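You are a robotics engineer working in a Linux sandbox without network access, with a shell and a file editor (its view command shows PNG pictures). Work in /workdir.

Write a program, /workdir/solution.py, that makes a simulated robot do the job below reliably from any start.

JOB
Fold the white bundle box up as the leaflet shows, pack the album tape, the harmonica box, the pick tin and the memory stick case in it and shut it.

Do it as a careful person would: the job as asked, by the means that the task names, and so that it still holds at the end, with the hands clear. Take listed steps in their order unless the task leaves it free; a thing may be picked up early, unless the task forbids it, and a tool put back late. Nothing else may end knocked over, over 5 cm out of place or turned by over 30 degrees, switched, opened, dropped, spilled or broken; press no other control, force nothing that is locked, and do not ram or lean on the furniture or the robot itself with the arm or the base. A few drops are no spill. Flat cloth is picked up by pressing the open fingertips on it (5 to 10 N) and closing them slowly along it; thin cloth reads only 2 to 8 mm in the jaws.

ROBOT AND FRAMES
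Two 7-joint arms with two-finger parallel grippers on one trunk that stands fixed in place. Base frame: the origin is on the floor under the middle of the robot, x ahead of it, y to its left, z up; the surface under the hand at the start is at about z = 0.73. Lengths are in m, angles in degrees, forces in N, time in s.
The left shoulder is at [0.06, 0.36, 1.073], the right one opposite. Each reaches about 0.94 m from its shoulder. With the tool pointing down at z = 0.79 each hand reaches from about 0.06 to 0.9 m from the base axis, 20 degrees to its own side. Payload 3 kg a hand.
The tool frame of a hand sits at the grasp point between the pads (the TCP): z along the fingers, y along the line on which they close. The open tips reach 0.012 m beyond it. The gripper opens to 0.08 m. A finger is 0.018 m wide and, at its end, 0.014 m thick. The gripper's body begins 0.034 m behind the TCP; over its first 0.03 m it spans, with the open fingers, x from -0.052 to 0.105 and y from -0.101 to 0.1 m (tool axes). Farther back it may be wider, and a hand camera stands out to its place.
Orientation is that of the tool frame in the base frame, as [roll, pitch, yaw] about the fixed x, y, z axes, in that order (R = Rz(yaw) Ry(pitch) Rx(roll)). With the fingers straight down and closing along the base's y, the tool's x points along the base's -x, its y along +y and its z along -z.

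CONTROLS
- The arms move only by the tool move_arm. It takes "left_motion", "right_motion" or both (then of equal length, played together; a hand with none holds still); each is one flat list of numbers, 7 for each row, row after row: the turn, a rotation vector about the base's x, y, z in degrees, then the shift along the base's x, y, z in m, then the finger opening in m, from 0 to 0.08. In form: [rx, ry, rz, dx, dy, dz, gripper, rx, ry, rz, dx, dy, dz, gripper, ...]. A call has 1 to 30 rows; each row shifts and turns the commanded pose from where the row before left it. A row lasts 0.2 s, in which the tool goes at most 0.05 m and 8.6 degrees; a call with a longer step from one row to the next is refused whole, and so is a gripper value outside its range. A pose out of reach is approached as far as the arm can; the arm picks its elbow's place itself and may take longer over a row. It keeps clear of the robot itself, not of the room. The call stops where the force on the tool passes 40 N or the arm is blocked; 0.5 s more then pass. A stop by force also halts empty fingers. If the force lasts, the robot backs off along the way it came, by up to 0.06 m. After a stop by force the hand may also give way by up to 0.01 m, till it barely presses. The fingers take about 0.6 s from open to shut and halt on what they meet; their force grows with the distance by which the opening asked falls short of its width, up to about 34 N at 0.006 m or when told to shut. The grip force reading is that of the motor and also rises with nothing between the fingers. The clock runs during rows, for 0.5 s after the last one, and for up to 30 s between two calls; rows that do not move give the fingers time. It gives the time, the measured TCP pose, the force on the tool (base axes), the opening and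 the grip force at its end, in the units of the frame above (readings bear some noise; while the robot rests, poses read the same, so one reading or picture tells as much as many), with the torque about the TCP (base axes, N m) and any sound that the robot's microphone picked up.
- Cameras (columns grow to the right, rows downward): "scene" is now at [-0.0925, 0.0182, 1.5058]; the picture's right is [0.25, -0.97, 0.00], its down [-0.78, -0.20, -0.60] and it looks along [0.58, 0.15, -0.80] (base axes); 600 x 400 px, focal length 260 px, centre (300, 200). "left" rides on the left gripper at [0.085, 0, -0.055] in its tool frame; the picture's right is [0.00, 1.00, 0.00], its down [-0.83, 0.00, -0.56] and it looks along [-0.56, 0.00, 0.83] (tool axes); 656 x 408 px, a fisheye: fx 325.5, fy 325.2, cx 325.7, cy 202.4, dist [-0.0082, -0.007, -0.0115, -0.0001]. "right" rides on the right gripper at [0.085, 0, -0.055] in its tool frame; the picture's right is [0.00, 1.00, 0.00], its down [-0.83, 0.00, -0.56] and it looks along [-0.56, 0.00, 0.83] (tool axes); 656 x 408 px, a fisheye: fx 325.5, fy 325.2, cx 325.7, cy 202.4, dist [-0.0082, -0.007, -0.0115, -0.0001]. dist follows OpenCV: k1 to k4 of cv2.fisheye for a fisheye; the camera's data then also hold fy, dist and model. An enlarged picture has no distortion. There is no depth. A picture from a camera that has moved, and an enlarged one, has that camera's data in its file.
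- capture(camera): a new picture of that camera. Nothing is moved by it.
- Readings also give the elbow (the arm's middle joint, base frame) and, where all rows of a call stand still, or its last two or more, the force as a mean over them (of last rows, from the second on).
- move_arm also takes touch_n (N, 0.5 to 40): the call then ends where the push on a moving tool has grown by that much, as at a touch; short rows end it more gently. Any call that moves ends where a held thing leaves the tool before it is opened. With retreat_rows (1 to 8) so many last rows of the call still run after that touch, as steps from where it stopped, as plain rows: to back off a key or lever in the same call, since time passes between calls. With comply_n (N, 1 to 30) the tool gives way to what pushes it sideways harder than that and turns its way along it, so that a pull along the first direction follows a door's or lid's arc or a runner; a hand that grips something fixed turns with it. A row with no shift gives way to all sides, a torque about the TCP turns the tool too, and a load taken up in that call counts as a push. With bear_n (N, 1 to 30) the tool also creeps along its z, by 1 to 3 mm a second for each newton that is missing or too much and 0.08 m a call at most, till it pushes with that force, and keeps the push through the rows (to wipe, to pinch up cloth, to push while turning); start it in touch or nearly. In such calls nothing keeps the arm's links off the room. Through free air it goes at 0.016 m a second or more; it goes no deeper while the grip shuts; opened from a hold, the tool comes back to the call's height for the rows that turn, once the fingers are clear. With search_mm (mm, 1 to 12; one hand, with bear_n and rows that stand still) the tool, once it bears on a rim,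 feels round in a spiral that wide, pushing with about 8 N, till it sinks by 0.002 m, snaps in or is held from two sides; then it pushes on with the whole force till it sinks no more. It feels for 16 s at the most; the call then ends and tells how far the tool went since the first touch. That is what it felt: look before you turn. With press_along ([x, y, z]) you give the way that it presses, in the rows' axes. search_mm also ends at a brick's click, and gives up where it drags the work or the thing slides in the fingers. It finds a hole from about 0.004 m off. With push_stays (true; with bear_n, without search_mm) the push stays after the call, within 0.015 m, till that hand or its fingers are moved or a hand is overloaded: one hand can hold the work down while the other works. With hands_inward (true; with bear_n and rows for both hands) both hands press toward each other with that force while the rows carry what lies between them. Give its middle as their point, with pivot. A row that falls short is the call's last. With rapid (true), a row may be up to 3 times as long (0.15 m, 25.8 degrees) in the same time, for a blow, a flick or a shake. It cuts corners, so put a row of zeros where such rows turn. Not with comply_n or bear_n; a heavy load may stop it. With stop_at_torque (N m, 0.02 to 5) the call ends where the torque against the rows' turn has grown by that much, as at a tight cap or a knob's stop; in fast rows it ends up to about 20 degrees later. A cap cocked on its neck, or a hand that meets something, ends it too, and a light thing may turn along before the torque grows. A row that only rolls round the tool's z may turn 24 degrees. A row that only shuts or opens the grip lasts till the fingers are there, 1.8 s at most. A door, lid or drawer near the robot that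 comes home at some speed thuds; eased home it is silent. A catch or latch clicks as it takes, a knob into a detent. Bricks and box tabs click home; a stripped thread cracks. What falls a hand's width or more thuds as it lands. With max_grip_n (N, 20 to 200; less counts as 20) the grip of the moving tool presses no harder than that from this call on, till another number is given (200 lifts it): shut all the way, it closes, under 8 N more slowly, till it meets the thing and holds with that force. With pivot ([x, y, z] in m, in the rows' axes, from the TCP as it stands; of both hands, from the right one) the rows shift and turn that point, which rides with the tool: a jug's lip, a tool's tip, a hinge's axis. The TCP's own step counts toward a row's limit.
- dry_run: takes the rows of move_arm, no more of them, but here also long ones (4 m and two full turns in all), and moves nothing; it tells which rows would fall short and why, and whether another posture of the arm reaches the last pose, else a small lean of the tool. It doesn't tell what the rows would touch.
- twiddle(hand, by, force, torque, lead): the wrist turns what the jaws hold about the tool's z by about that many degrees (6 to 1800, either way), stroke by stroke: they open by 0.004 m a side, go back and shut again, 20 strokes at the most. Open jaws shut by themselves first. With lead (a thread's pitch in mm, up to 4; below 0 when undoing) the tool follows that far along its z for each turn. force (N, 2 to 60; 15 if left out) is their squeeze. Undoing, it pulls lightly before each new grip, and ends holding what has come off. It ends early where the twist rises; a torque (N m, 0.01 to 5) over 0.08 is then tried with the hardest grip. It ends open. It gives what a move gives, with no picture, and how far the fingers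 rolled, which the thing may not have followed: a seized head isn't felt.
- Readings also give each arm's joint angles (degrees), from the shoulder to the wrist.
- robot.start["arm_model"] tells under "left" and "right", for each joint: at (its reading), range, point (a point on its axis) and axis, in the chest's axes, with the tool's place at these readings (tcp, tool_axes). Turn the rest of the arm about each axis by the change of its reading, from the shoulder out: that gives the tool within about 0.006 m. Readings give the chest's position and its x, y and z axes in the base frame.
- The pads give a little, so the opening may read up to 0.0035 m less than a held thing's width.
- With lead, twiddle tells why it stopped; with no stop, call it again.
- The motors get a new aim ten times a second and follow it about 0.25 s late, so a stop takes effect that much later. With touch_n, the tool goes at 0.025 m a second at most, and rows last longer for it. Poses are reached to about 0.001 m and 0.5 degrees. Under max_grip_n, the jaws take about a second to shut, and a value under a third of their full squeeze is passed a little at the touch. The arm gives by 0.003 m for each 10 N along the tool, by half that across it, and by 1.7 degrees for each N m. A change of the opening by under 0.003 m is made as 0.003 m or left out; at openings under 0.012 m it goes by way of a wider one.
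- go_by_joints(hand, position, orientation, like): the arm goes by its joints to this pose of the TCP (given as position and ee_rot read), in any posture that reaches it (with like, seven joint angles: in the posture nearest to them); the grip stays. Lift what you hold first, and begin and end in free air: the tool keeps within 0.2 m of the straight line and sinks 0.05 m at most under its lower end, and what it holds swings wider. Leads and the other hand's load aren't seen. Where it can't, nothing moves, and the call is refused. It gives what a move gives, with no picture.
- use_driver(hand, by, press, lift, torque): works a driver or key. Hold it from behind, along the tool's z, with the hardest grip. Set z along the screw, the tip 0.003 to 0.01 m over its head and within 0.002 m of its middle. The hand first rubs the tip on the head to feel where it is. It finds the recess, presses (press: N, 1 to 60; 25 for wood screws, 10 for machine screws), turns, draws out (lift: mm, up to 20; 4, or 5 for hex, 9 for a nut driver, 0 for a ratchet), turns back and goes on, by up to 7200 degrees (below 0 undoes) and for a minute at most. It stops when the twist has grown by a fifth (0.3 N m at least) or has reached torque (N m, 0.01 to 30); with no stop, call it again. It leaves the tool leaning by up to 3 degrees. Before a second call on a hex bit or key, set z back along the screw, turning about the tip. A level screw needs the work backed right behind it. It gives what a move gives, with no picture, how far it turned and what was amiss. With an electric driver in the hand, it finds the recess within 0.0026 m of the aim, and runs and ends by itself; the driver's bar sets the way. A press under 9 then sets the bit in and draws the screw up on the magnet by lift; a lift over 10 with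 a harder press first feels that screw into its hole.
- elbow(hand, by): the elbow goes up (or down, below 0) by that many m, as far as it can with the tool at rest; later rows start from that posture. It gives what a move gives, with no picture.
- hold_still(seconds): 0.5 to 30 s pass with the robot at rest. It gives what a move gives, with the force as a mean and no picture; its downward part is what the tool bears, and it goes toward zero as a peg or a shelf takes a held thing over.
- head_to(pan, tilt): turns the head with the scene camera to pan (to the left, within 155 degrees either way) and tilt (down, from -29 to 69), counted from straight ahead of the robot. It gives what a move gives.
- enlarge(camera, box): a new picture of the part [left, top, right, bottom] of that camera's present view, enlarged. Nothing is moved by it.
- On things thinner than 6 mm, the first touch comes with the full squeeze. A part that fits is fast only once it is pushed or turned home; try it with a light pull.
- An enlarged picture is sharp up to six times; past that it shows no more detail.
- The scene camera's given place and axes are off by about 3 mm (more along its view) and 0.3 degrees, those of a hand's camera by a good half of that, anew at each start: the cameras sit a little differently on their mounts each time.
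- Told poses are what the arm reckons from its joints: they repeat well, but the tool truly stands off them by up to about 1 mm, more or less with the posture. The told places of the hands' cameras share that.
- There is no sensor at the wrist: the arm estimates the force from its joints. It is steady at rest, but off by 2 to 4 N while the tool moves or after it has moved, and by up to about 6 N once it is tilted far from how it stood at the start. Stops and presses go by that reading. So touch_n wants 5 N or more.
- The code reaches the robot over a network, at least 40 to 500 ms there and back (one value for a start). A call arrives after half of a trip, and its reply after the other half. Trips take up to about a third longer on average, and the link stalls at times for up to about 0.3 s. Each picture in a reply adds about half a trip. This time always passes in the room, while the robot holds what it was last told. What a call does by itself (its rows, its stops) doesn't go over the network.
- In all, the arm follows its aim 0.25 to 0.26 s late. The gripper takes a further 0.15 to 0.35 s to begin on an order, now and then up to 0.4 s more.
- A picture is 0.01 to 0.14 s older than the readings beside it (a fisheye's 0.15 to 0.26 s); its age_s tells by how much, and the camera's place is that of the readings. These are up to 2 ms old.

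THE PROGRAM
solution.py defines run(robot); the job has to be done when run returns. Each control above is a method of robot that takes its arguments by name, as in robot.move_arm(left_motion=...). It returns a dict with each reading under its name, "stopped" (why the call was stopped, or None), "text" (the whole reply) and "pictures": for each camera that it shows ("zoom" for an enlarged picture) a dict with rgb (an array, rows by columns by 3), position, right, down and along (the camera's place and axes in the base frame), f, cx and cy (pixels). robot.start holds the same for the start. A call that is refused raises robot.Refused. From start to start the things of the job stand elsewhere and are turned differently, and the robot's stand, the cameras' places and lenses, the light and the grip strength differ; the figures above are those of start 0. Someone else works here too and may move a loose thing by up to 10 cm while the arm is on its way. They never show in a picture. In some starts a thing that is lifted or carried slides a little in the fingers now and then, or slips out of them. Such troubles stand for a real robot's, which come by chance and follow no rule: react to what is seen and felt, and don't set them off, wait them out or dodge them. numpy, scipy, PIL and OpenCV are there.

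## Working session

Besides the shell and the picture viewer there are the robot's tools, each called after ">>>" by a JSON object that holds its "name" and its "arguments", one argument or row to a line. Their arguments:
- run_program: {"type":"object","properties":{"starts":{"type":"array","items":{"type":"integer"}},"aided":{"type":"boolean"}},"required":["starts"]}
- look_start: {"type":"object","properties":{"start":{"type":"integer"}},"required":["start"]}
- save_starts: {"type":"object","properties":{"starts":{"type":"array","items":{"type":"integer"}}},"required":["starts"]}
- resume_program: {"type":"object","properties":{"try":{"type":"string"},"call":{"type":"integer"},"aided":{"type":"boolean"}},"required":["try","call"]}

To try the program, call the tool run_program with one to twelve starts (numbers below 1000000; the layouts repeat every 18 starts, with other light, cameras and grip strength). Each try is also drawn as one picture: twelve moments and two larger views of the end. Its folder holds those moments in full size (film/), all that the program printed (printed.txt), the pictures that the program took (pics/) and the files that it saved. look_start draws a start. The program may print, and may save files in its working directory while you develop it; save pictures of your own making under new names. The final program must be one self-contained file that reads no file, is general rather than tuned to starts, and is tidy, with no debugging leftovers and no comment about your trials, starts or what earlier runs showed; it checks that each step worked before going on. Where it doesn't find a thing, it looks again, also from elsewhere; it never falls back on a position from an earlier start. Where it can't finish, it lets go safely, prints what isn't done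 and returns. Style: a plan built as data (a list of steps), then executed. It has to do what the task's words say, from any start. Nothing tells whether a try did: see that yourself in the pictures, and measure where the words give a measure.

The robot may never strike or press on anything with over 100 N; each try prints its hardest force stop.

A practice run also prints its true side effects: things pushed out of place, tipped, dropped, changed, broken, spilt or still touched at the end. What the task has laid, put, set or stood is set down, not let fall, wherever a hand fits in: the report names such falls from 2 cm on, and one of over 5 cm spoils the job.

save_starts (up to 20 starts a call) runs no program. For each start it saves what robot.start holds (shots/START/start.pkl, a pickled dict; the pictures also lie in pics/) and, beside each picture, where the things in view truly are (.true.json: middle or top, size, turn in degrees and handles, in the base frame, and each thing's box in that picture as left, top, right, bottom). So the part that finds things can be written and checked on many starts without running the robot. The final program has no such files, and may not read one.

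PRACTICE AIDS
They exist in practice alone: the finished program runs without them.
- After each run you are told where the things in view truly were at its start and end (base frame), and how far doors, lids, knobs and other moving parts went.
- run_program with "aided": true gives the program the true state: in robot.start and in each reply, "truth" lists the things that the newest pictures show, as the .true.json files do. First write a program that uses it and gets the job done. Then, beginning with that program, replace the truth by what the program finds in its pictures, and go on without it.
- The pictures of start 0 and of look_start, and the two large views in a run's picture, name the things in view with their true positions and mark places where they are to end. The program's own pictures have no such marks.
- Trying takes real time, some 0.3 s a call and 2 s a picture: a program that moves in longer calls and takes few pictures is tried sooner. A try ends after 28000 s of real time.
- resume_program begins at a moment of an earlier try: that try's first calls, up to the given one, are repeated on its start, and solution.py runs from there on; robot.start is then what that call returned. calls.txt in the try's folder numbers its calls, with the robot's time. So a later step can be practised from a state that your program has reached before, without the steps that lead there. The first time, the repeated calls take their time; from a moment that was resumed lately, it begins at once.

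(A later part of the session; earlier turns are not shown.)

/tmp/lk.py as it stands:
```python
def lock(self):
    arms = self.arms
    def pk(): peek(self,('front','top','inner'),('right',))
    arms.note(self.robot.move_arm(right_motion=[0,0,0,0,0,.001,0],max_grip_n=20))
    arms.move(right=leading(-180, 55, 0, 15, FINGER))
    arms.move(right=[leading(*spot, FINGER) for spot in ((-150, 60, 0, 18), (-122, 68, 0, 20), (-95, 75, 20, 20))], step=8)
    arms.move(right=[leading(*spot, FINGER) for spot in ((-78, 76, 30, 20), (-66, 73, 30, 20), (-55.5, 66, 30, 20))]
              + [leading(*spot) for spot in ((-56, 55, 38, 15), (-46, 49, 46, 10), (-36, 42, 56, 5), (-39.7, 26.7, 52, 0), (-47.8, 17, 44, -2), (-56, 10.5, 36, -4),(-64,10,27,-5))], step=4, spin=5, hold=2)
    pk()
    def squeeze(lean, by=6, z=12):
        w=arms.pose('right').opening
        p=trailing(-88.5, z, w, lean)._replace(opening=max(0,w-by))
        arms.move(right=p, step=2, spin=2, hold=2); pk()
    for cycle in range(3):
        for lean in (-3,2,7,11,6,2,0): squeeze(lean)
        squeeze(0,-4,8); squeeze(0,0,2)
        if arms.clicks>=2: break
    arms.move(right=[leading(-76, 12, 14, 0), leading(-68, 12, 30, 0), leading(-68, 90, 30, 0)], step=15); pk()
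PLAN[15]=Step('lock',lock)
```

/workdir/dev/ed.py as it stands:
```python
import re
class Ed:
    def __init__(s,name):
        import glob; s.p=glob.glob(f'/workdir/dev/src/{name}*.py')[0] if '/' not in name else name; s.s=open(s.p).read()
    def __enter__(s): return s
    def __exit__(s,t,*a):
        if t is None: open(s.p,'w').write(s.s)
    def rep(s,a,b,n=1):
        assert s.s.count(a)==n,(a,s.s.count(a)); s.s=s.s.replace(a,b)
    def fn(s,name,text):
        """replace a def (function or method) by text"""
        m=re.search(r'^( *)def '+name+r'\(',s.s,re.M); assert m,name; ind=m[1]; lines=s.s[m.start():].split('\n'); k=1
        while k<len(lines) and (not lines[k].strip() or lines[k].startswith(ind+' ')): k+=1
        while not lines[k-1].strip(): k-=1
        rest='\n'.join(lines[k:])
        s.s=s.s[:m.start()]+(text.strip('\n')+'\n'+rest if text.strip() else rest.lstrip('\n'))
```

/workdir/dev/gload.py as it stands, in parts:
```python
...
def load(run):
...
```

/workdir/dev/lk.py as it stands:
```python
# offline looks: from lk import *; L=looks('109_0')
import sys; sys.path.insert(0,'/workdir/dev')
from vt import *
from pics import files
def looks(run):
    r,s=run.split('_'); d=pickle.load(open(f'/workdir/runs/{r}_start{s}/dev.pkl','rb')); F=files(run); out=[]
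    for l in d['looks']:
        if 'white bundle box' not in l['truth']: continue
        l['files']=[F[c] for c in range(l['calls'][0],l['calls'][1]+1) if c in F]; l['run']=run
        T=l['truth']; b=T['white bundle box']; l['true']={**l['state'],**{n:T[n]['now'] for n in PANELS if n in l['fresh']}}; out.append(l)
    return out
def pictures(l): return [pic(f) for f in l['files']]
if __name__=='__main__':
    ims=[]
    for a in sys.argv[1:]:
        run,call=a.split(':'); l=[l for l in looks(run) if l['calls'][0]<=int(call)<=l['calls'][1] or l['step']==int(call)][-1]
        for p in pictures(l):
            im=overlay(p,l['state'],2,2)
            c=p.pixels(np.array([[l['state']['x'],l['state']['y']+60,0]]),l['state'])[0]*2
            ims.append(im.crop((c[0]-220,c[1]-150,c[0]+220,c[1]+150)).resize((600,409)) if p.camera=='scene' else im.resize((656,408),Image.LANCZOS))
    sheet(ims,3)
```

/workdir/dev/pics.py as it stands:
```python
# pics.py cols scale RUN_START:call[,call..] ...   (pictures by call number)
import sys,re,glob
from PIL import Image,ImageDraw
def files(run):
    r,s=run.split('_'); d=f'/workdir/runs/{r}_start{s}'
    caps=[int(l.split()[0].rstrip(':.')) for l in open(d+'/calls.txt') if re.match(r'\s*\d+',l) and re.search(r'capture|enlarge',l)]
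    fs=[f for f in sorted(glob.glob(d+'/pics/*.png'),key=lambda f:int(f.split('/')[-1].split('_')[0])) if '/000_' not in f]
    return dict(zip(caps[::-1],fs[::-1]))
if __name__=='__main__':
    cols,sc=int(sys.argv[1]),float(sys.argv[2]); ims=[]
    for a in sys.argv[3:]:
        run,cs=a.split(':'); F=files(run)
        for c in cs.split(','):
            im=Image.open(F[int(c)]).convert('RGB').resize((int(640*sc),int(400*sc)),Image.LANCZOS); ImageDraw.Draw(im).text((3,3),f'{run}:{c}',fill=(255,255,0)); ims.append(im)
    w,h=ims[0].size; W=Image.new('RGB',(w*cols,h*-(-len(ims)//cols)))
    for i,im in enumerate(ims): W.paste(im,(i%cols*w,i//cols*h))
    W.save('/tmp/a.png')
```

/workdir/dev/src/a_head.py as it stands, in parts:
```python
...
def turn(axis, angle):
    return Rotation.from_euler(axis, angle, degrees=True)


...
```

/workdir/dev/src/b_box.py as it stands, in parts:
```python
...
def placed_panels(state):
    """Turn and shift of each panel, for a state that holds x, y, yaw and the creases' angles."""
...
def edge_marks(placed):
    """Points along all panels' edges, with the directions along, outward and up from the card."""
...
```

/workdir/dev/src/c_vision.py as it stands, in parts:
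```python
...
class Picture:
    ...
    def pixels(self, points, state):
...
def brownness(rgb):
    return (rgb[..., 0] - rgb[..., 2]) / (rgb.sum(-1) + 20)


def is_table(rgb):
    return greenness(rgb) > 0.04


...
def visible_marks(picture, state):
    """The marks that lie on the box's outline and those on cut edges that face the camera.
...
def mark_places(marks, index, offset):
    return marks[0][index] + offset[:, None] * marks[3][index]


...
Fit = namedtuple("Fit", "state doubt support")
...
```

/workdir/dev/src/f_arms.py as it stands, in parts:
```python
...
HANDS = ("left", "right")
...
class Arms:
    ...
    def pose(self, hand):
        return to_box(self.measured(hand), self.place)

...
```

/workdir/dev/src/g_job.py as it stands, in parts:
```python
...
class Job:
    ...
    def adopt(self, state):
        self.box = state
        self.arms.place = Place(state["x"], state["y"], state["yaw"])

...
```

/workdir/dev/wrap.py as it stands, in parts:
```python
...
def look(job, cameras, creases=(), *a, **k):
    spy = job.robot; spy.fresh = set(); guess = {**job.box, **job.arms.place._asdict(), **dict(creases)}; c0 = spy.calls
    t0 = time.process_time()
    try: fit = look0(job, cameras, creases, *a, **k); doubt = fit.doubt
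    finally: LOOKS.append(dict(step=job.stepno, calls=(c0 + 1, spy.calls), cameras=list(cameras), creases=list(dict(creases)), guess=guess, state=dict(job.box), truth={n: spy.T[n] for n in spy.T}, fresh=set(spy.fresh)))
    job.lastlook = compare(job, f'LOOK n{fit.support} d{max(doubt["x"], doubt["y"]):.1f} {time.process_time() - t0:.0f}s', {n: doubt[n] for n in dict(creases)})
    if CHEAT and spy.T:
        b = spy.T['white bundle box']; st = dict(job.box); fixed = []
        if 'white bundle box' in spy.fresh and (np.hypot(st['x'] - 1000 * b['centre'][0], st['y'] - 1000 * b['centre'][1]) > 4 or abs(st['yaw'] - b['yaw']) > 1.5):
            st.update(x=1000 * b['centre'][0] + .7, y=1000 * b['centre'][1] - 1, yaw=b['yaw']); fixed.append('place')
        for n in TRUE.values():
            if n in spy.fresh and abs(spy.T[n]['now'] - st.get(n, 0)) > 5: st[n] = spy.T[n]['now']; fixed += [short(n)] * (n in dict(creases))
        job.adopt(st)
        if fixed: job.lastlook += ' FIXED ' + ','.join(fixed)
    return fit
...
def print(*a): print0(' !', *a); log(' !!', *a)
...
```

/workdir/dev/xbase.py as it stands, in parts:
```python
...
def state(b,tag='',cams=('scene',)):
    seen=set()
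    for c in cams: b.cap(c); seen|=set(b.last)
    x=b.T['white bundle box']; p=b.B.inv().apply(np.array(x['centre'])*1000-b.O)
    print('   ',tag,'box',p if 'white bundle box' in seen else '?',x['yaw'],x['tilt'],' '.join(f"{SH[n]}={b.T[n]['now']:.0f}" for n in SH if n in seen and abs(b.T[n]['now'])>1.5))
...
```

View /tmp/a.png

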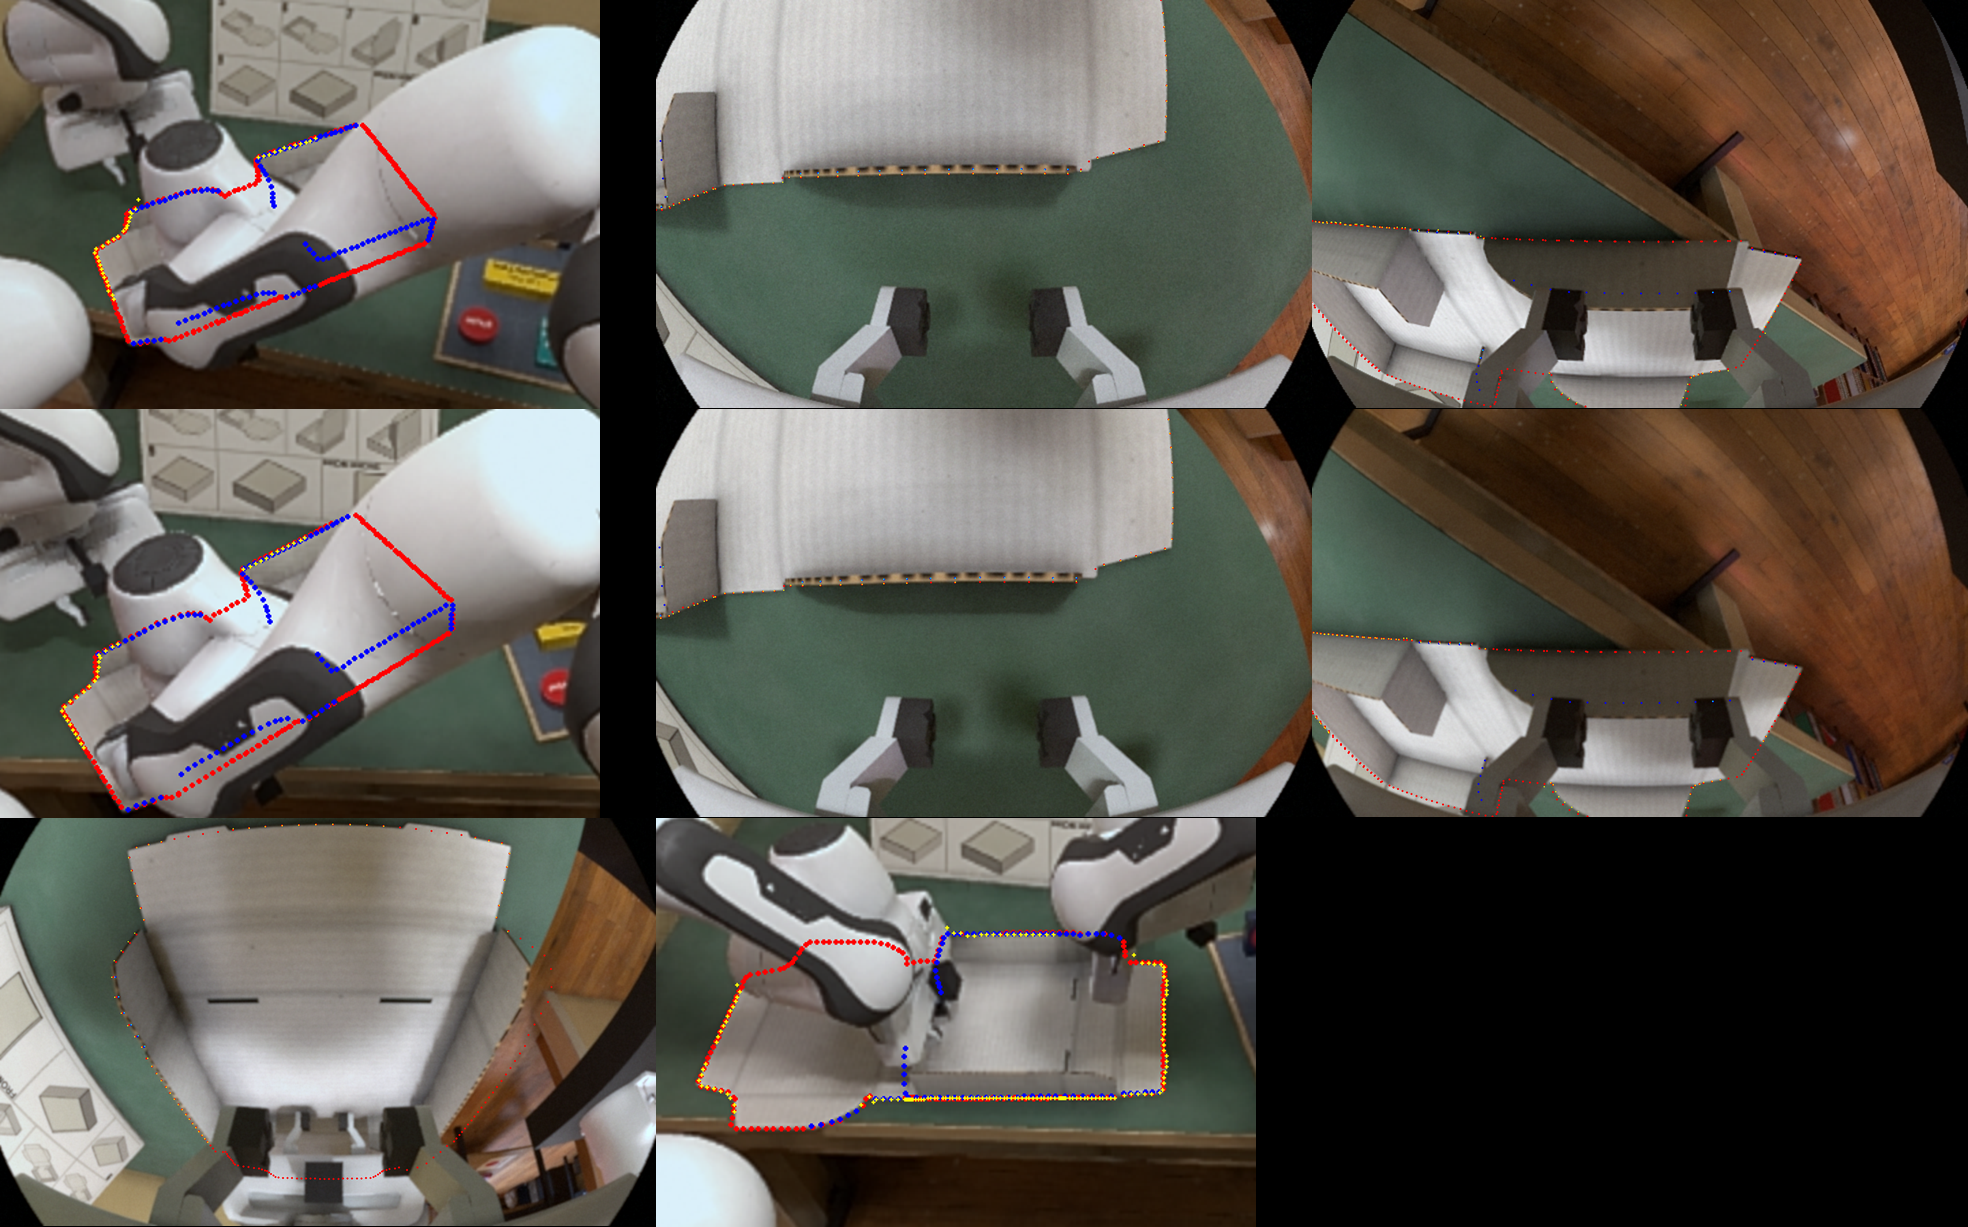

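```bash
cd /workdir/dev; export OMP_NUM_THREADS=1; cat > /tmp/e.py <<'EOF'
import sys; sys.path.insert(0,'/workdir/dev')
from ed import Ed
with Ed('c_') as e:
    e.rep('''    def mount(self, state):''','''    def hide_fingers(self, opening):
        """Blacks out the part of a hand camera's picture that the fingers take up."""
        outline = np.array([(0, 282), (58, 282), (140, 410), (0, 410)]) + (1.4 * opening - 2, 0)
        for sign in (1, -1):
            cv2.fillConvexPoly(self.rgb, np.int32(outline * (sign, 1) + (self.data["cx"], 0)), 0)

    def mount(self, state):''')
    e.rep('''def fit_box(''','''def conflicts(picture, state):
    """How many points just inside the box's outline show the table or the room's floor instead of card."""
    index, offset, out = visible_marks(picture, state)[0]
    points = mark_places(edge_marks(placed_panels(state)), index, offset) - 4 * out
    colours = picture.colours(picture.pixels(points, state)) if len(index) else np.zeros((0, 3))
    return (is_table(colours) | (brownness(colours) > 0.27)).sum()


def fit_box(''')
    e.rep('''    Gives the new state, how uncertain each fitted entry still is, and how many edge points agree.''','''    Gives the new state, how uncertain each fitted entry still is, and how many edge points agree or conflict.''')
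    e.rep('"state doubt support")','"state doubt agreeing conflicting")')
    e.rep('''    doubt = np.diag(np.linalg.inv(information)) ** 0.5
    return Fit({**guess, **dict(zip(keys, values))}, dict(zip(keys, doubt)), (abs(miss + slopes @ change) < 1.2).sum())
''','''    state, doubt = {**guess, **dict(zip(keys, values))}, np.diag(np.linalg.inv(information)) ** 0.5
    return Fit(state, dict(zip(keys, doubt)), (abs(miss + slopes @ change) < 1.2).sum(),
               sum(conflicts(picture, state) for picture in pictures))


def fit_creases(pictures, guess, creases, afresh=False):
    """Fits the box's place and these creases. Other angles are tried where the guessed ones lead nowhere."""
    spreads = {"x": 10, "y": 10, "yaw": 3, **dict.fromkeys(creases, 15)}
    fit = fit_box(pictures, guess, spreads)
    for name in [*creases] * (2 if afresh else 1):
        for angle in range(0, 101, 20) if afresh or fit.doubt[name] > 3 or fit.conflicting > 12 else ():
            other = fit_box(pictures, {**fit.state, name: angle}, spreads)
            gain = other.agreeing - fit.agreeing + 2 * (fit.conflicting - other.conflicting)
            if gain > 10 and other.doubt[name] < 2:
                fit = other
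    return fit
''')
with Ed('g_') as e:
    e.fn('look','''    def look(self, cameras, creases=(), afresh=False):
        """Measures the box's place and these creases, starting from the angles given for them."""
        time.sleep(0.3)
        pictures, creases = [self.picture(camera) for camera in cameras], dict(creases)
        for picture in pictures:
            if picture.camera in HANDS:
                picture.hide_fingers(self.arms.pose(picture.camera).opening)
        fit = fit_creases(pictures, {**self.box, **self.arms.place._asdict(), **creases}, creases, afresh)
        self.adopt(fit.state)
        return fit
''')
EOF
python3 /tmp/e.py; sed -i 's/n{fit.support}/n{fit.agreeing}-{fit.conflicting}/' wrap.py; cat > lt.py <<'EOF'
# lt.py [-a] RUN_START ... : redo the looks offline
from lk import *
def short(n): return ''.join(w[0] for w in n.split()) if ' ' in n else n
def prep(l):
    ps=pictures(l); r,s=l['run'].split('_'); J=pickle.load(open(f'/workdir/runs/{r}_start{s}/dev.pkl','rb'))['joints']; j=[x for c,x in J if c<l['calls'][0]]
    for p in ps:
        if p.camera!='scene' and j: p.hide_fingers(1000*j[-1][p.camera+'_opening'])
    return ps
def redo(l):
    t0=time.process_time(); f=fit_creases(prep(l),l['guess'],l['creases']); T=l['truth']; b=T['white bundle box']
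    e=turn('z',-f.state['yaw']).apply([f.state['x']-1000*b['centre'][0],f.state['y']-1000*b['centre'][1],0]); bad=np.hypot(*e[:2])>4 and 'white bundle box' in l['fresh'] or abs(f.state['yaw']-b['yaw'])>1.5 or f.conflicting>12
    s=f"{l['run']} {l['step']} n{f.agreeing}-{f.conflicting} e{e[:2]} y{f.state['yaw']-b['yaw']:.1f} {time.process_time()-t0:.0f}s"
    for n in l['creases']:
        t=T[n]['now'] if n in l['fresh'] else np.nan; s+=f" {short(n)}={f.state[n]:.0f}~{f.doubt[n]:.0f}/{t:.0f}"; bad|=abs(t-f.state[n])>5 and f.doubt[n]<6 and not (l['step']==35 and n=='lid' and t>88 and f.state[n]>88) or abs(t-f.state[n])>9 and l['step']!=35
    return bad,s,f.agreeing,f.conflicting
if __name__=='__main__':
    from multiprocessing import Pool
    L=[l for a in sys.argv[1:] if a!='-a' for l in looks(a)]; R=Pool(2).map(redo,L)
    for bad,s,*_ in R:
        if bad or '-a' in sys.argv: print(s)
    print(len(R),'looks; agreeing pct',np.percentile([r[2] for r in R],[0,5,50]),'conflicts',np.percentile([r[3] for r in R],[50,90,100]))
EOF
python3 lt.py 109_0 109_2 109_4 109_10
```

```text
109_0 32 n286-26 e[-0.9  2. ] y-0.3 0s
109_0 32 n259-49 e[-0.9  1.2] y-0.3 0s
109_2 14 n172-0 e[1. 0.] y-0.6 1s ffe=79~6/92 fs=91~1/90
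109_10 35 n304-20 e[-0.8  1. ] y-0.0 5s back=89~1/88 lid=101~1/93
103 looks; agreeing pct [ 80.   98.1 189. ] conflicts [ 0.  2. 49.]
```

```bash
cd /workdir/dev; wc -l src/*.py; cat src/a_head.py src/b_box.py
```

```text
   46 src/a_head.py
   89 src/b_box.py
  241 src/c_vision.py
   26 src/d_table.py
  117 src/e_goods.py
  179 src/f_arms.py
  617 src/g_job.py
   92 src/h_plan.py
 1407 total
"""Folds the bundle box from its flat blank, packs four things in it and shuts it.

Lengths are in mm and angles in degrees; heights count from the table top. The box's frame has
its origin in the middle of the floor panel, u across the box (away from the robot) and v toward
the lid (to the robot's left). "Far" is the side at +u, "near" the side at -u.
"""
import re
import time
from collections import namedtuple
from contextlib import suppress

import cv2
import numpy as np
from scipy import ndimage
from scipy.spatial.transform import Rotation

TABLE_Z = 730.0


class Trouble(Exception):
    """A step broke off on its way."""


class Unfinished(Trouble):
    """A step ran to its end, but did not bring about what it should."""


def sin(angle):
    return np.sin(np.radians(angle))


def cos(angle):
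    return np.cos(np.radians(angle))


def turn(axis, angle):
    return Rotation.from_euler(axis, angle, degrees=True)


def unit(vectors):
    return vectors / (np.linalg.norm(vectors, axis=-1, keepdims=True) + 1e-9)


def dot(a, b):
    return (a * b).sum(-1)


# ---------------------------------------------------------------- the box

CARD = 3.0
FAR, NEAR = 1, -1
SIDE_NAME = {FAR: "far", NEAR: "near"}


class Panel:
    """A convex piece of the flat blank. Its outline starts with its hinge to the parent."""

    def __init__(self, parent, outline, creases=()):
        self.parent = parent
        corners = np.c_[np.array(outline, float), np.full(len(outline), CARD / 2)]
        edges = np.roll(corners, -1, 0) - corners
        outward = unit(np.cross(edges, [0, 0, 1]))
        outward *= np.sign(dot(outward, corners - corners.mean(0)))[:, None]
        self.hinge, self.axis = corners[0], np.cross([0, 0, 1], outward[0])
        self.normals = np.vstack([outward, [0, 0, 1], [0, 0, -1]])
        self.offsets = np.r_[dot(outward, corners), CARD, 0]
        marks = []
        for i, edge in enumerate(edges):
            count = int(np.linalg.norm(edge) // 8)
            marks += [(corners[i] + edge * (k + 0.5) / count, unit(edge), outward[i],
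                       i > 0 and i not in creases) for k in range(count)]
        self.marks, self.along, self.outward, self.cut = map(np.array, zip(*marks))


def band(v0, half0, v1, half1):
    return [(-half0, v0), (half0, v0), (half1, v1), (-half1, v1)]


def make_panels():
    panels = {
        "floor": Panel(None, band(-86.5, 106.5, 86.5, 106.5), (1, 2, 3)),
        "front": Panel("floor", band(-86.5, 106.5, -137.4, 106.5), (2,)),
        "top": Panel("front", band(-137.4, 104, -144.5, 104), (2,)),
        "inner": Panel("top", band(-144.5, 103.5, -193.2, 100.5)),
        "back": Panel("floor", band(86.5, 106.5, 137.5, 106.5), (2,)),
        "lid": Panel("back", band(137.5, 102, 300.5, 102), (1, 2, 3)),
        "flap": Panel("lid", band(300.5, 97, 343.5, 85)),
    }
    side = np.array([(106.5, -83.3), (106.5, 83.3), (157.5, 83.3), (157.5, -83.3)])
    ear = np.array([(109.5, 83.3), (155.5, 83.3), (155.5, 123), (145.5, 142.5), (109.5, 142.5)])
    wing = np.array([(102, 144), (102, 293), (144.5, 283), (144.5, 200), (137, 170), (120, 147)])
    for sign, name in SIDE_NAME.items():
        panels[f"{name} side"] = Panel("floor", side * (sign, 1), (1, 3))
        panels[f"{name} back ear"] = Panel(f"{name} side", ear * (sign, 1))
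        panels[f"{name} front ear"] = Panel(f"{name} side", ear * (sign, -1))
        panels[f"{name} wing"] = Panel("lid", wing * (sign, 1))
    return panels


PANELS = make_panels()


def placed_panels(state):
    """Turn and shift of each panel, for a state that holds x, y, yaw and the creases' angles."""
    placed = {None: (turn("z", state["yaw"]).as_matrix(), np.array([state["x"], state["y"], 0]))}
    for name, panel in PANELS.items():
        rot, shift = placed[panel.parent]
        fold = cv2.Rodrigues(panel.axis * np.radians(state.get(name, 0.0)))[0]
        placed[name] = (rot @ fold, shift + rot @ (panel.hinge - fold @ panel.hinge))
    return placed


def edge_marks(placed):
    """Points along all panels' edges, with the directions along, outward and up from the card."""
    parts = []
    for name, panel in PANELS.items():
        rot, shift = placed[name]
        parts.append((panel.marks @ rot.T + shift, panel.along @ rot.T, panel.outward @ rot.T,
                      np.tile(rot[:, 2], (len(panel.marks), 1)), panel.cut))
    return [np.concatenate(part) for part in zip(*parts)]


def first_hits(placed, eye, points):
    """Where the rays from the eye first meet the box; 1 is at the points, inf is nowhere."""
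    first = np.full(len(points), np.inf)
    for name, panel in PANELS.items():
        rot, shift = placed[name]
        normals = panel.normals @ rot.T
        rate = (points - eye) @ normals.T + 1e-9
        reach = (panel.offsets - normals @ (eye - shift)) / rate
        enter = np.where(rate < 0, reach, 0).max(1)
        leave = np.where(rate > 0, reach, np.inf).min(1)
        first = np.where(enter < leave, np.minimum(first, enter), first)
    return first
```

```bash
cd /workdir/dev; cat src/c_vision.py
```

```text
# ---------------------------------------------------------------- seeing

CAMERAS = ("scene", "left", "right")
MOUNT = ("right", "down", "along", "pitch", "pan", "roll")


def mount_spreads(cameras):
    """How far each camera may sit off its told place, in shift and turn."""
    return {(camera, key): spread * (1 if camera == "scene" else 0.6)
            for camera in cameras for key, spread in zip(MOUNT, (3, 3, 5, 0.3, 0.3, 0.3))}


class Picture:
    """A white-balanced picture with its camera. A state may correct the camera's mount."""

    def __init__(self, camera, data, white=None):
        self.camera, self.data = camera, data
        rgb = np.asarray(data["rgb"], np.float32)
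        if white is None:
            darkest, brightest = rgb.min(2), rgb.max(2)
            usable = (brightest < 250) & (darkest > 0.55 * brightest)
            white = rgb[usable & (darkest >= np.percentile(darkest[usable], 85))].mean(0)
        self.white, self.rgb = white, rgb * np.float32(200 / white)

    def hide_fingers(self, opening):
        """Blacks out the part of a hand camera's picture that the fingers take up."""
        outline = np.array([(0, 282), (58, 282), (140, 410), (0, 410)]) + (1.4 * opening - 2, 0)
        for sign in (1, -1):
            cv2.fillConvexPoly(self.rgb, np.int32(outline * (sign, 1) + (self.data["cx"], 0)), 0)

    def mount(self, state):
        error = np.array([state.get((self.camera, key), 0.0) for key in MOUNT])
        axes = np.array([self.data[key] for key in MOUNT[:3]])
        eye = 1000 * np.array(self.data["position"]) - (0, 0, TABLE_Z) + error[:3] @ axes
        return eye, cv2.Rodrigues(np.radians(error[3:]))[0] @ axes

    def pixels(self, points, state):
        eye, axes = self.mount(state)
        local, data = (points - eye) @ axes.T, self.data
        if data.get("model") == "fisheye":
            radius = np.hypot(local[..., 0], local[..., 1]) + 1e-9
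            angle = np.minimum(np.arctan2(radius, local[..., 2]), 1.3)
            scale = angle * np.polyval([*data["dist"][::-1], 1], angle ** 2) / radius
        else:
            scale = 1 / np.maximum(local[..., 2], 1e-3)
        focal = np.array([data["f"], data.get("fy", data["f"])])
        return local[..., :2] * scale[..., None] * focal + (data["cx"] - 0.5, data["cy"] - 0.5)

    def colours(self, pixels):
        """Colours at the pixels; black outside the picture."""
        flat = pixels.astype(np.float32).reshape(len(pixels), -1, 2)
        return cv2.remap(self.rgb, flat, None, cv2.INTER_LINEAR).reshape(*pixels.shape[:-1], 3)


def greenness(rgb):
    return (rgb[..., 1] - np.maximum(rgb[..., 0], rgb[..., 2] - 4)) / (rgb.sum(-1) + 20)


def brownness(rgb):
    return (rgb[..., 0] - rgb[..., 2]) / (rgb.sum(-1) + 20)


def is_table(rgb):
    return greenness(rgb) > 0.04


def is_card(rgb):
    return (rgb.min(-1) > 100) & (np.ptp(rgb, axis=-1) < 0.2 * rgb.max(-1))


def visible_marks(picture, state):
    """The marks that lie on the box's outline and those on cut edges that face the camera.

    Gives for each its number, its offset across the card and the way out of the box or edge.
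    """
    placed = placed_panels(state)
    points, along, outward, up, cut = edge_marks(placed)
    eye = picture.mount(state)[0]
    view = unit(points - eye)
    across = unit(np.cross(along, view))
    outline = []
    for face in (1, -1):
        out = across * np.sign(dot(across, outward + face * up))[:, None]
        rim = points + face * up * CARD / 2
        index = np.flatnonzero(dot(view, outward) * dot(view, face * up) < 0)
        for gap in (1.5, 6):
            index = index[np.isinf(first_hits(placed, eye, rim[index] + gap * out[index]))]
        outline.append((index, np.full(len(index), face * CARD / 2), out[index]))
    index = np.flatnonzero(cut & (dot(view, outward) < -0.5))
    index = index[first_hits(placed, eye, points[index] + outward[index]) > 1]
    return [np.concatenate(part) for part in zip(*outline)], (index, np.zeros(len(index)), across[index])


def mark_places(marks, index, offset):
    return marks[0][index] + offset[:, None] * marks[3][index]


def find_outline(profiles, _, allowed):
    """The step from card to table on each profile, and whether there is a clear one."""
    green = ndimage.uniform_filter1d(np.clip(greenness(profiles), 0, 0.09), 4, axis=1)
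    inner, outer = np.roll(green, 2, 1), np.roll(green, -3, 1)
    lit = np.roll(profiles.min(2), 3, 1) > 45
    step = (outer - inner) * allowed * lit * (inner < 0.04) * (outer > 0.04)
    rows, best = np.arange(len(profiles))[:, None], step.argmax(1)
    window = np.clip(best[:, None] + np.arange(-4, 4), 0, profiles.shape[1] - 1)
    red = profiles[rows, window, 0]
    contrast = red[:, 1] - red[:, -1]
    share = np.clip((red - red[:, -1:]) / np.maximum(contrast, 1)[:, None], 0, 1)
    share[:, 0] = 1
    place = np.where(contrast > 30, window[:, 0] - 0.5 + share.sum(1), best)
    return place, step.max(1) > 0.03


def find_cut_edge(profiles, widths, allowed):
    """The middle of the brown strip on each profile, and whether there is a clear one."""
    brown = ndimage.gaussian_filter1d(np.clip(brownness(profiles), 0, 0.25), 0.8, axis=1)
    rows, steps = np.arange(len(profiles))[:, None], np.arange(profiles.shape[1])

    def beside(share, more):
        distance = np.rint(widths * share + more).astype(int)[:, None]
        return [brown[rows, np.clip(steps + way * distance, 0, steps[-1])] for way in (1, -1)]

    ridge = ((brown + sum(beside(0.3, 0))) / 3 - np.maximum(*beside(0.5, 2.5))) * allowed
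    best = ridge.argmax(1)
    weight = np.maximum(ridge - 0.5 * ridge.max(1, keepdims=True), 0) * (abs(steps - best[:, None]) < 7)
    return (weight @ steps) / (weight.sum(1) + 1e-9), (ridge.max(1) > 0.035) & (widths > 2)


Edges = namedtuple("Edges", "picture index offset normal pixel scale")
Fit = namedtuple("Fit", "state doubt agreeing conflicting")


def measure_edges(picture, state, reach):
    """Looks for the box's edges within reach (mm) of where the state puts them."""
    marks, found = edge_marks(placed_panels(state)), []
    steps = np.arange(-48, 49)
    for (index, offset, out), finder in zip(visible_marks(picture, state), (find_outline, find_cut_edge)):
        if not len(index):
            continue
        points = mark_places(marks, index, offset)
        pixel = picture.pixels(points, state)
        along, across, thick = (picture.pixels(points + way, state) - pixel
                                for way in (marks[1][index], out, CARD * marks[3][index]))
        normal = unit(along[:, ::-1] * (1, -1))
        normal *= np.sign(dot(normal, across))[:, None]
        scale = dot(normal, across)
        line = pixel[:, None] + steps[:, None] * normal[:, None]
        colours = np.array([picture.colours(line + k * along[:, None]) for k in np.arange(-3, 3.1, 0.75)])
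        inside = ndimage.minimum_filter1d(colours.sum(3).min(0), 9, axis=1) > 12
        allowed = inside & (abs(steps) <= np.clip(reach * scale, 3, 40)[:, None])
        place, clear = finder(colours.mean(0), abs(dot(normal, thick)), allowed)
        pixel = pixel + (place + steps[0])[:, None] * normal
        found.append(Edges(picture, *(a[clear] for a in (index, offset, normal, pixel, scale))))
    return found


def conflicts(picture, state):
    """How many points just inside the box's outline show the table or the room's floor instead of card."""
    index, offset, out = visible_marks(picture, state)[0]
    points = mark_places(edge_marks(placed_panels(state)), index, offset) - 4 * out
    colours = picture.colours(picture.pixels(points, state)) if len(index) else np.zeros((0, 3))
    return (is_table(colours) | (brownness(colours) > 0.27)).sum()


def fit_box(pictures, guess, spreads, reach=12):
    """Fits the state's entries named in spreads to the pictures.

    Gives the new state, how uncertain each fitted entry still is, and how many edge points agree or conflict.
    """
    keys, prior = list(spreads), np.array(list(spreads.values()), float)
    start = np.array([guess.get(key, 0.0) for key in keys])
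    values = start.copy()

    def misses(values, found):
        state = {**guess, **dict(zip(keys, values))}
        marks = edge_marks(placed_panels(state))
        return np.concatenate([[]] + [
            dot(e.picture.pixels(mark_places(marks, e.index, e.offset), state) - e.pixel, e.normal)
            / (0.5 + 0.3 * e.scale) for e in found])

    for near in np.geomspace(reach, 2, 5):
        state = {**guess, **dict(zip(keys, values))}
        found = [edges for picture in pictures for edges in measure_edges(picture, state, near)]
        miss = misses(values, found)
        slopes = np.array([(misses(values + 0.01 * step, found) - miss) / 0.01 for step in np.eye(len(keys))]).T
        change = np.zeros(len(keys))
        for width in np.geomspace(2 * near, near / 2, 8):
            weights = 0.25 / (1 + ((miss + slopes @ change) / width) ** 2) ** 2
            information = slopes.T * weights @ slopes + np.diag(prior ** -2)
            change = -np.linalg.solve(information, slopes.T @ (weights * miss) + (values - start) / prior ** 2)
        values = values + change
    state, doubt = {**guess, **dict(zip(keys, values))}, np.diag(np.linalg.inv(information)) ** 0.5
    return Fit(state, dict(zip(keys, doubt)), (abs(miss + slopes @ change) < 1.2).sum(),
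               sum(conflicts(picture, state) for picture in pictures))


def fit_creases(pictures, guess, creases, afresh=False):
    """Fits the box's place and these creases. Other angles are tried where the guessed ones lead nowhere."""
    spreads = {"x": 10, "y": 10, "yaw": 3, **dict.fromkeys(creases, 15)}
    fit = fit_box(pictures, guess, spreads)
    for name in [*creases] * (2 if afresh else 1):
        for angle in range(0, 101, 20) if afresh or fit.doubt[name] > 3 or fit.conflicting > 12 else ():
            other = fit_box(pictures, {**fit.state, name: angle}, spreads)
            gain = other.agreeing - fit.agreeing + 2 * (fit.conflicting - other.conflicting)
            if gain > 10 and other.doubt[name] < 2:
                fit = other
    return fit


GRID = 4.0
GRID_X, GRID_Y = np.arange(100, 1000, GRID), np.arange(-600, 1000, GRID)


def top_view(picture, state):
    """The picture laid on the table's plane, with x down the rows and y along them."""
    x, y = np.meshgrid(GRID_X, GRID_Y, indexing="ij")
    return picture.colours(picture.pixels(np.dstack([x, y, 0 * x]), state))


def search_box(picture, guess, span, yaws):
    """Searches round the guess for the place where card lies inside the outline and table outside."""
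    view, (index, offset, out) = top_view(picture, guess), visible_marks(picture, guess)[0]
    eye, middle = picture.mount(guess)[0], np.array([guess["x"], guess["y"]])
    points = mark_places(edge_marks(placed_panels(guess)), index, offset)[::2]
    shifts = np.stack(np.meshgrid(*[np.arange(-span, span + 1, 8)] * 2), -1).reshape(-1, 1, 2)
    best = (-1, guess)
    for yaw in yaws:
        score = 0
        for gap, mask in ((-7, is_card(view)), (7, is_table(view))):
            ray = points + gap * out[::2] - eye
            shadow = (eye - ray * eye[2] / ray[:, 2:])[:, :2] - middle
            places = shadow @ turn("z", yaw).as_matrix()[:2, :2].T + middle + shifts
            cells = np.clip(np.rint((places - (GRID_X[0], GRID_Y[0])) / GRID), 0, np.array(mask.shape) - 1)
            score = score + mask[tuple(cells.astype(int).transpose(2, 0, 1))] / 2
        score = (score ** 2).mean(1)
        if score.max() > best[0]:
            x, y = middle + shifts[score.argmax(), 0]
            best = (score.max(), {**guess, "x": x, "y": y, "yaw": guess["yaw"] + yaw})
    return best
```

```bash
cd /workdir/dev; cat src/d_table.py src/e_goods.py
```

```text
Table = namedtuple("Table", "edge left leaflet board")


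def survey_table(picture, state):
    """Finds the free part of the table round the flat blank.

    Gives the x of the near edge, the y of the left end, the x of the leaflet's foot and the y
    at which the board of goods ends.
    """
    x, y = np.meshgrid(GRID_X, GRID_Y, indexing="ij")
    eye = picture.mount(state)[0]
    blank = np.isfinite(first_hits(placed_panels(state), eye, np.c_[x.ravel(), y.ravel(), 0 * x.ravel()]))
    blank = ndimage.binary_dilation(blank.reshape(x.shape), iterations=2)
    green = ndimage.binary_opening(is_table(top_view(picture, state)), iterations=2)
    labels = ndimage.label(green | blank)[0]
    top = green & (labels == labels[blank][0])
    xs, ys = GRID_X[top.sum(1) > 25], GRID_Y[top.sum(0) > 15]
    if not len(xs) or not len(ys):
        raise Trouble("the table is not seen")
    taken = ndimage.binary_opening(~green & ~blank & (x > xs[0]) & (y > ys[0]), iterations=3)
    ahead = taken & (x > state["x"] + 100) & (abs(y - state["y"] - 50) < 150)
    leaflet = x[ahead].min(initial=GRID_X[-1])
    beside = taken & (x < leaflet - 20) & (y < state["y"] - 80)
    return Table(xs[0], ys[-1], leaflet, y[beside].max(initial=ys[0]))


# ---------------------------------------------------------------- the goods

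FELT = 9.0        # height of the board on which the goods stand
FINGER_ROW = 272  # below this row a hand's camera sees the fingers

# Faces are the widths and heights with which a thing can rest; u, v and camera tell how it is packed.
Good = namedtuple("Good", "name length faces hue u v camera")
TAPE = Good("album tape", 109, ((17, 69), (69, 17)), (245, 35), -37, -18, 180)
HARMONICA = Good("harmonica box", 108, ((34, 24), (24, 34)), (47, 8), -37, 55, 180)
TIN = Good("pick tin", 50, ((50, 18),), (355, 14), 50, 46, 205)
CASE = Good("memory stick case", 70, ((38, 17),), (179, 16), 57, -26, 180)
GOODS = (TAPE, HARMONICA, TIN, CASE)
Found = namedtuple("Found", "x y yaw floor width height")


def corners(good, found):
    angles = np.arange(0, 360, 20)
    outline = np.c_[cos(angles), sin(angles)] if good is TIN else np.array([(1, 1), (1, -1), (-1, -1), (-1, 1)])
    points = [np.c_[outline * (good.length / 2, found.width / 2), np.full(len(outline), z)] for z in (0, found.height)]
    return turn("z", found.yaw).apply(np.vstack(points)) + (found.x, found.y, found.floor)


def filled(points, shape):
    """A mask of the points' convex hull; they are given as column and row."""
    hull = cv2.convexHull(np.rint(16 * np.clip(points, -5000, 5000)).astype(np.int32))
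    return cv2.fillConvexPoly(np.zeros(shape, np.uint8), hull, 255, cv2.LINE_AA, 4).astype(np.float32) / 255


def likeness(picture, good):
    """How much each pixel speaks for the thing. Glare and white print do so a little."""
    rgb = cv2.GaussianBlur(picture.rgb, (0, 0), 0.8)
    hue, saturation, value = cv2.split(cv2.cvtColor(rgb, cv2.COLOR_RGB2HSV))

    def tinted(middle, span, least):
        return (abs((hue - middle + 180) % 360 - 180) < span) * np.clip((saturation - least) / 0.08, 0, 1) * (value > 8)

    glare = 0.25 * ((value > 140) & (saturation < 0.25))
    if good is not TAPE:
        return np.maximum(tinted(*good.hue, 0.2), glare)
    felt = (abs(hue - 215) < 15) & (abs(saturation - 0.2) < 0.1) & (value > 40)
    felt_saturation, felt_value = np.median([saturation[felt], value[felt]], 1) if felt.sum() > 500 else (0.2, 90)
    dark = np.clip((0.65 - value / felt_value) / 0.15, 0, 1) * (value > 8) * ~is_table(rgb) * (1 - tinted(25, 20, 0.45))
    if picture.camera != "scene":
        dark[FINGER_ROW:] /= 2
    return np.max([tinted(*good.hue, felt_saturation + 0.03), dark, 0.7 * tinted(335, 35, 0.4), glare], 0)


def edge_field(rgb):
    """Two channels that tell the direction of each pixel's edge, however faint it is."""
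    across, down = (cv2.Sobel(np.log(rgb + 10), -1, *order) for order in ((1, 0), (0, 1)))
    field = ((across + 1j * down) ** 2).sum(2)
    return np.dstack([field.real, field.imag]) / (abs(field) + 0.1)[..., None]


def template(shadow, half, margin):
    """What likeness and edge_field should show of a thing whose corners lie at these cells."""
    inside = filled(shadow, (2 * half + 1,) * 2)
    around = cv2.dilate(inside, np.ones((2 * margin + 1,) * 2)) - inside
    lines = np.zeros((*inside.shape, 2), np.float32)
    for points in (shadow, shadow[len(shadow) // 2:]):
        rim = cv2.convexHull(np.rint(16 * points).astype(np.int32))[:, 0]
        for start, end in zip(rim, np.roll(rim, 1, 0)):
            twice = 2 * np.arctan2(*(end - start)[::-1])
            cv2.line(lines, start.tolist(), end.tolist(), (-np.cos(twice), -np.sin(twice)), shift=4)
    return np.dstack([inside / max(inside.sum(), 1) - 0.6 * around / max(around.sum(), 1),
                      lines / max(lines.any(2).sum(), 1)]).astype(np.float32)


def fit_good(picture, state, good, guess, span, others=(), faces=None, stay=0.0):
    """Slides the thing's silhouette over the picture, within span of the guess, which is favoured by stay.

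    Gives the best score and place.
    """
    evidence, eye = likeness(picture, good), picture.mount(state)[0]
    for other in others:
        evidence *= 1 - filled(picture.pixels(corners(*other), state), evidence.shape)
    layers = np.dstack([evidence, picture.rgb]).astype(np.float32)

    def best_match(found, reach, cell, turns):
        half = int(100 / cell)
        steps = cell * np.arange(-half - reach // cell, half + reach // cell + 1)
        x, y = np.meshgrid(found.x + steps, found.y + steps)
        top = found.floor + found.height
        pixels = picture.pixels(np.dstack([x, y, np.full_like(x, top)]), state)
        plane, matches = cv2.remap(layers, pixels.astype(np.float32), None, cv2.INTER_LINEAR), []
        plane = np.dstack([plane[..., 0], edge_field(plane[..., 1:])]).astype(np.float32)
        for yaw in found.yaw + (turns if good is not TIN else np.zeros(1)):
            rays = corners(good, found._replace(yaw=yaw)) - eye
            shadow = (eye + rays * (top - eye[2]) / rays[:, 2:])[:, :2] - (found.x, found.y)
            scores = cv2.matchTemplate(plane, template(shadow / cell + half, half, 6 // cell), cv2.TM_CCORR)
            scores += stay * (np.hypot(x - guess.x, y - guess.y) < 3)[half:-half, half:-half]
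            row, column = np.add(np.unravel_index(scores.argmax(), scores.shape), half)
            matches.append((scores.max(), found._replace(x=x[row, column], y=y[row, column], yaw=yaw)))
        return max(matches)

    fits = []
    for rank, (width, height) in enumerate(faces or good.faces):
        found = guess._replace(width=width, height=height)
        for search in ((span, 3, np.arange(-90, 90, 6)), (30, 2, np.arange(-12, 13, 2)), (20, 1, np.arange(-4, 5))):
            score, found = best_match(found, *search)
        fits.append((score - 0.08 * rank, found))
    return max(fits)


def near_end(picture, state, good, middle, heading):
    """How far a thing held over the box reaches from the middle of its underside, along the heading."""
    reach = np.arange(good.length / 2 - 28, 86)
    lines = [turn("z", heading).apply(np.c_[reach, 0 * reach + aside, 0 * reach]) for aside in (0, -30, 30)]
    pixels = picture.pixels(middle + np.array(lines), state)
    if good is TAPE:
        value = picture.colours(pixels).max(2)
        seen = value[0] < 0.55 * value[1:].min(0)
    else:
        seen = cv2.remap(likeness(picture, good).astype(np.float32), pixels.astype(np.float32), None, cv2.INTER_LINEAR)[0]
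    return reach[np.cumsum(seen - 0.4).argmax()]
```

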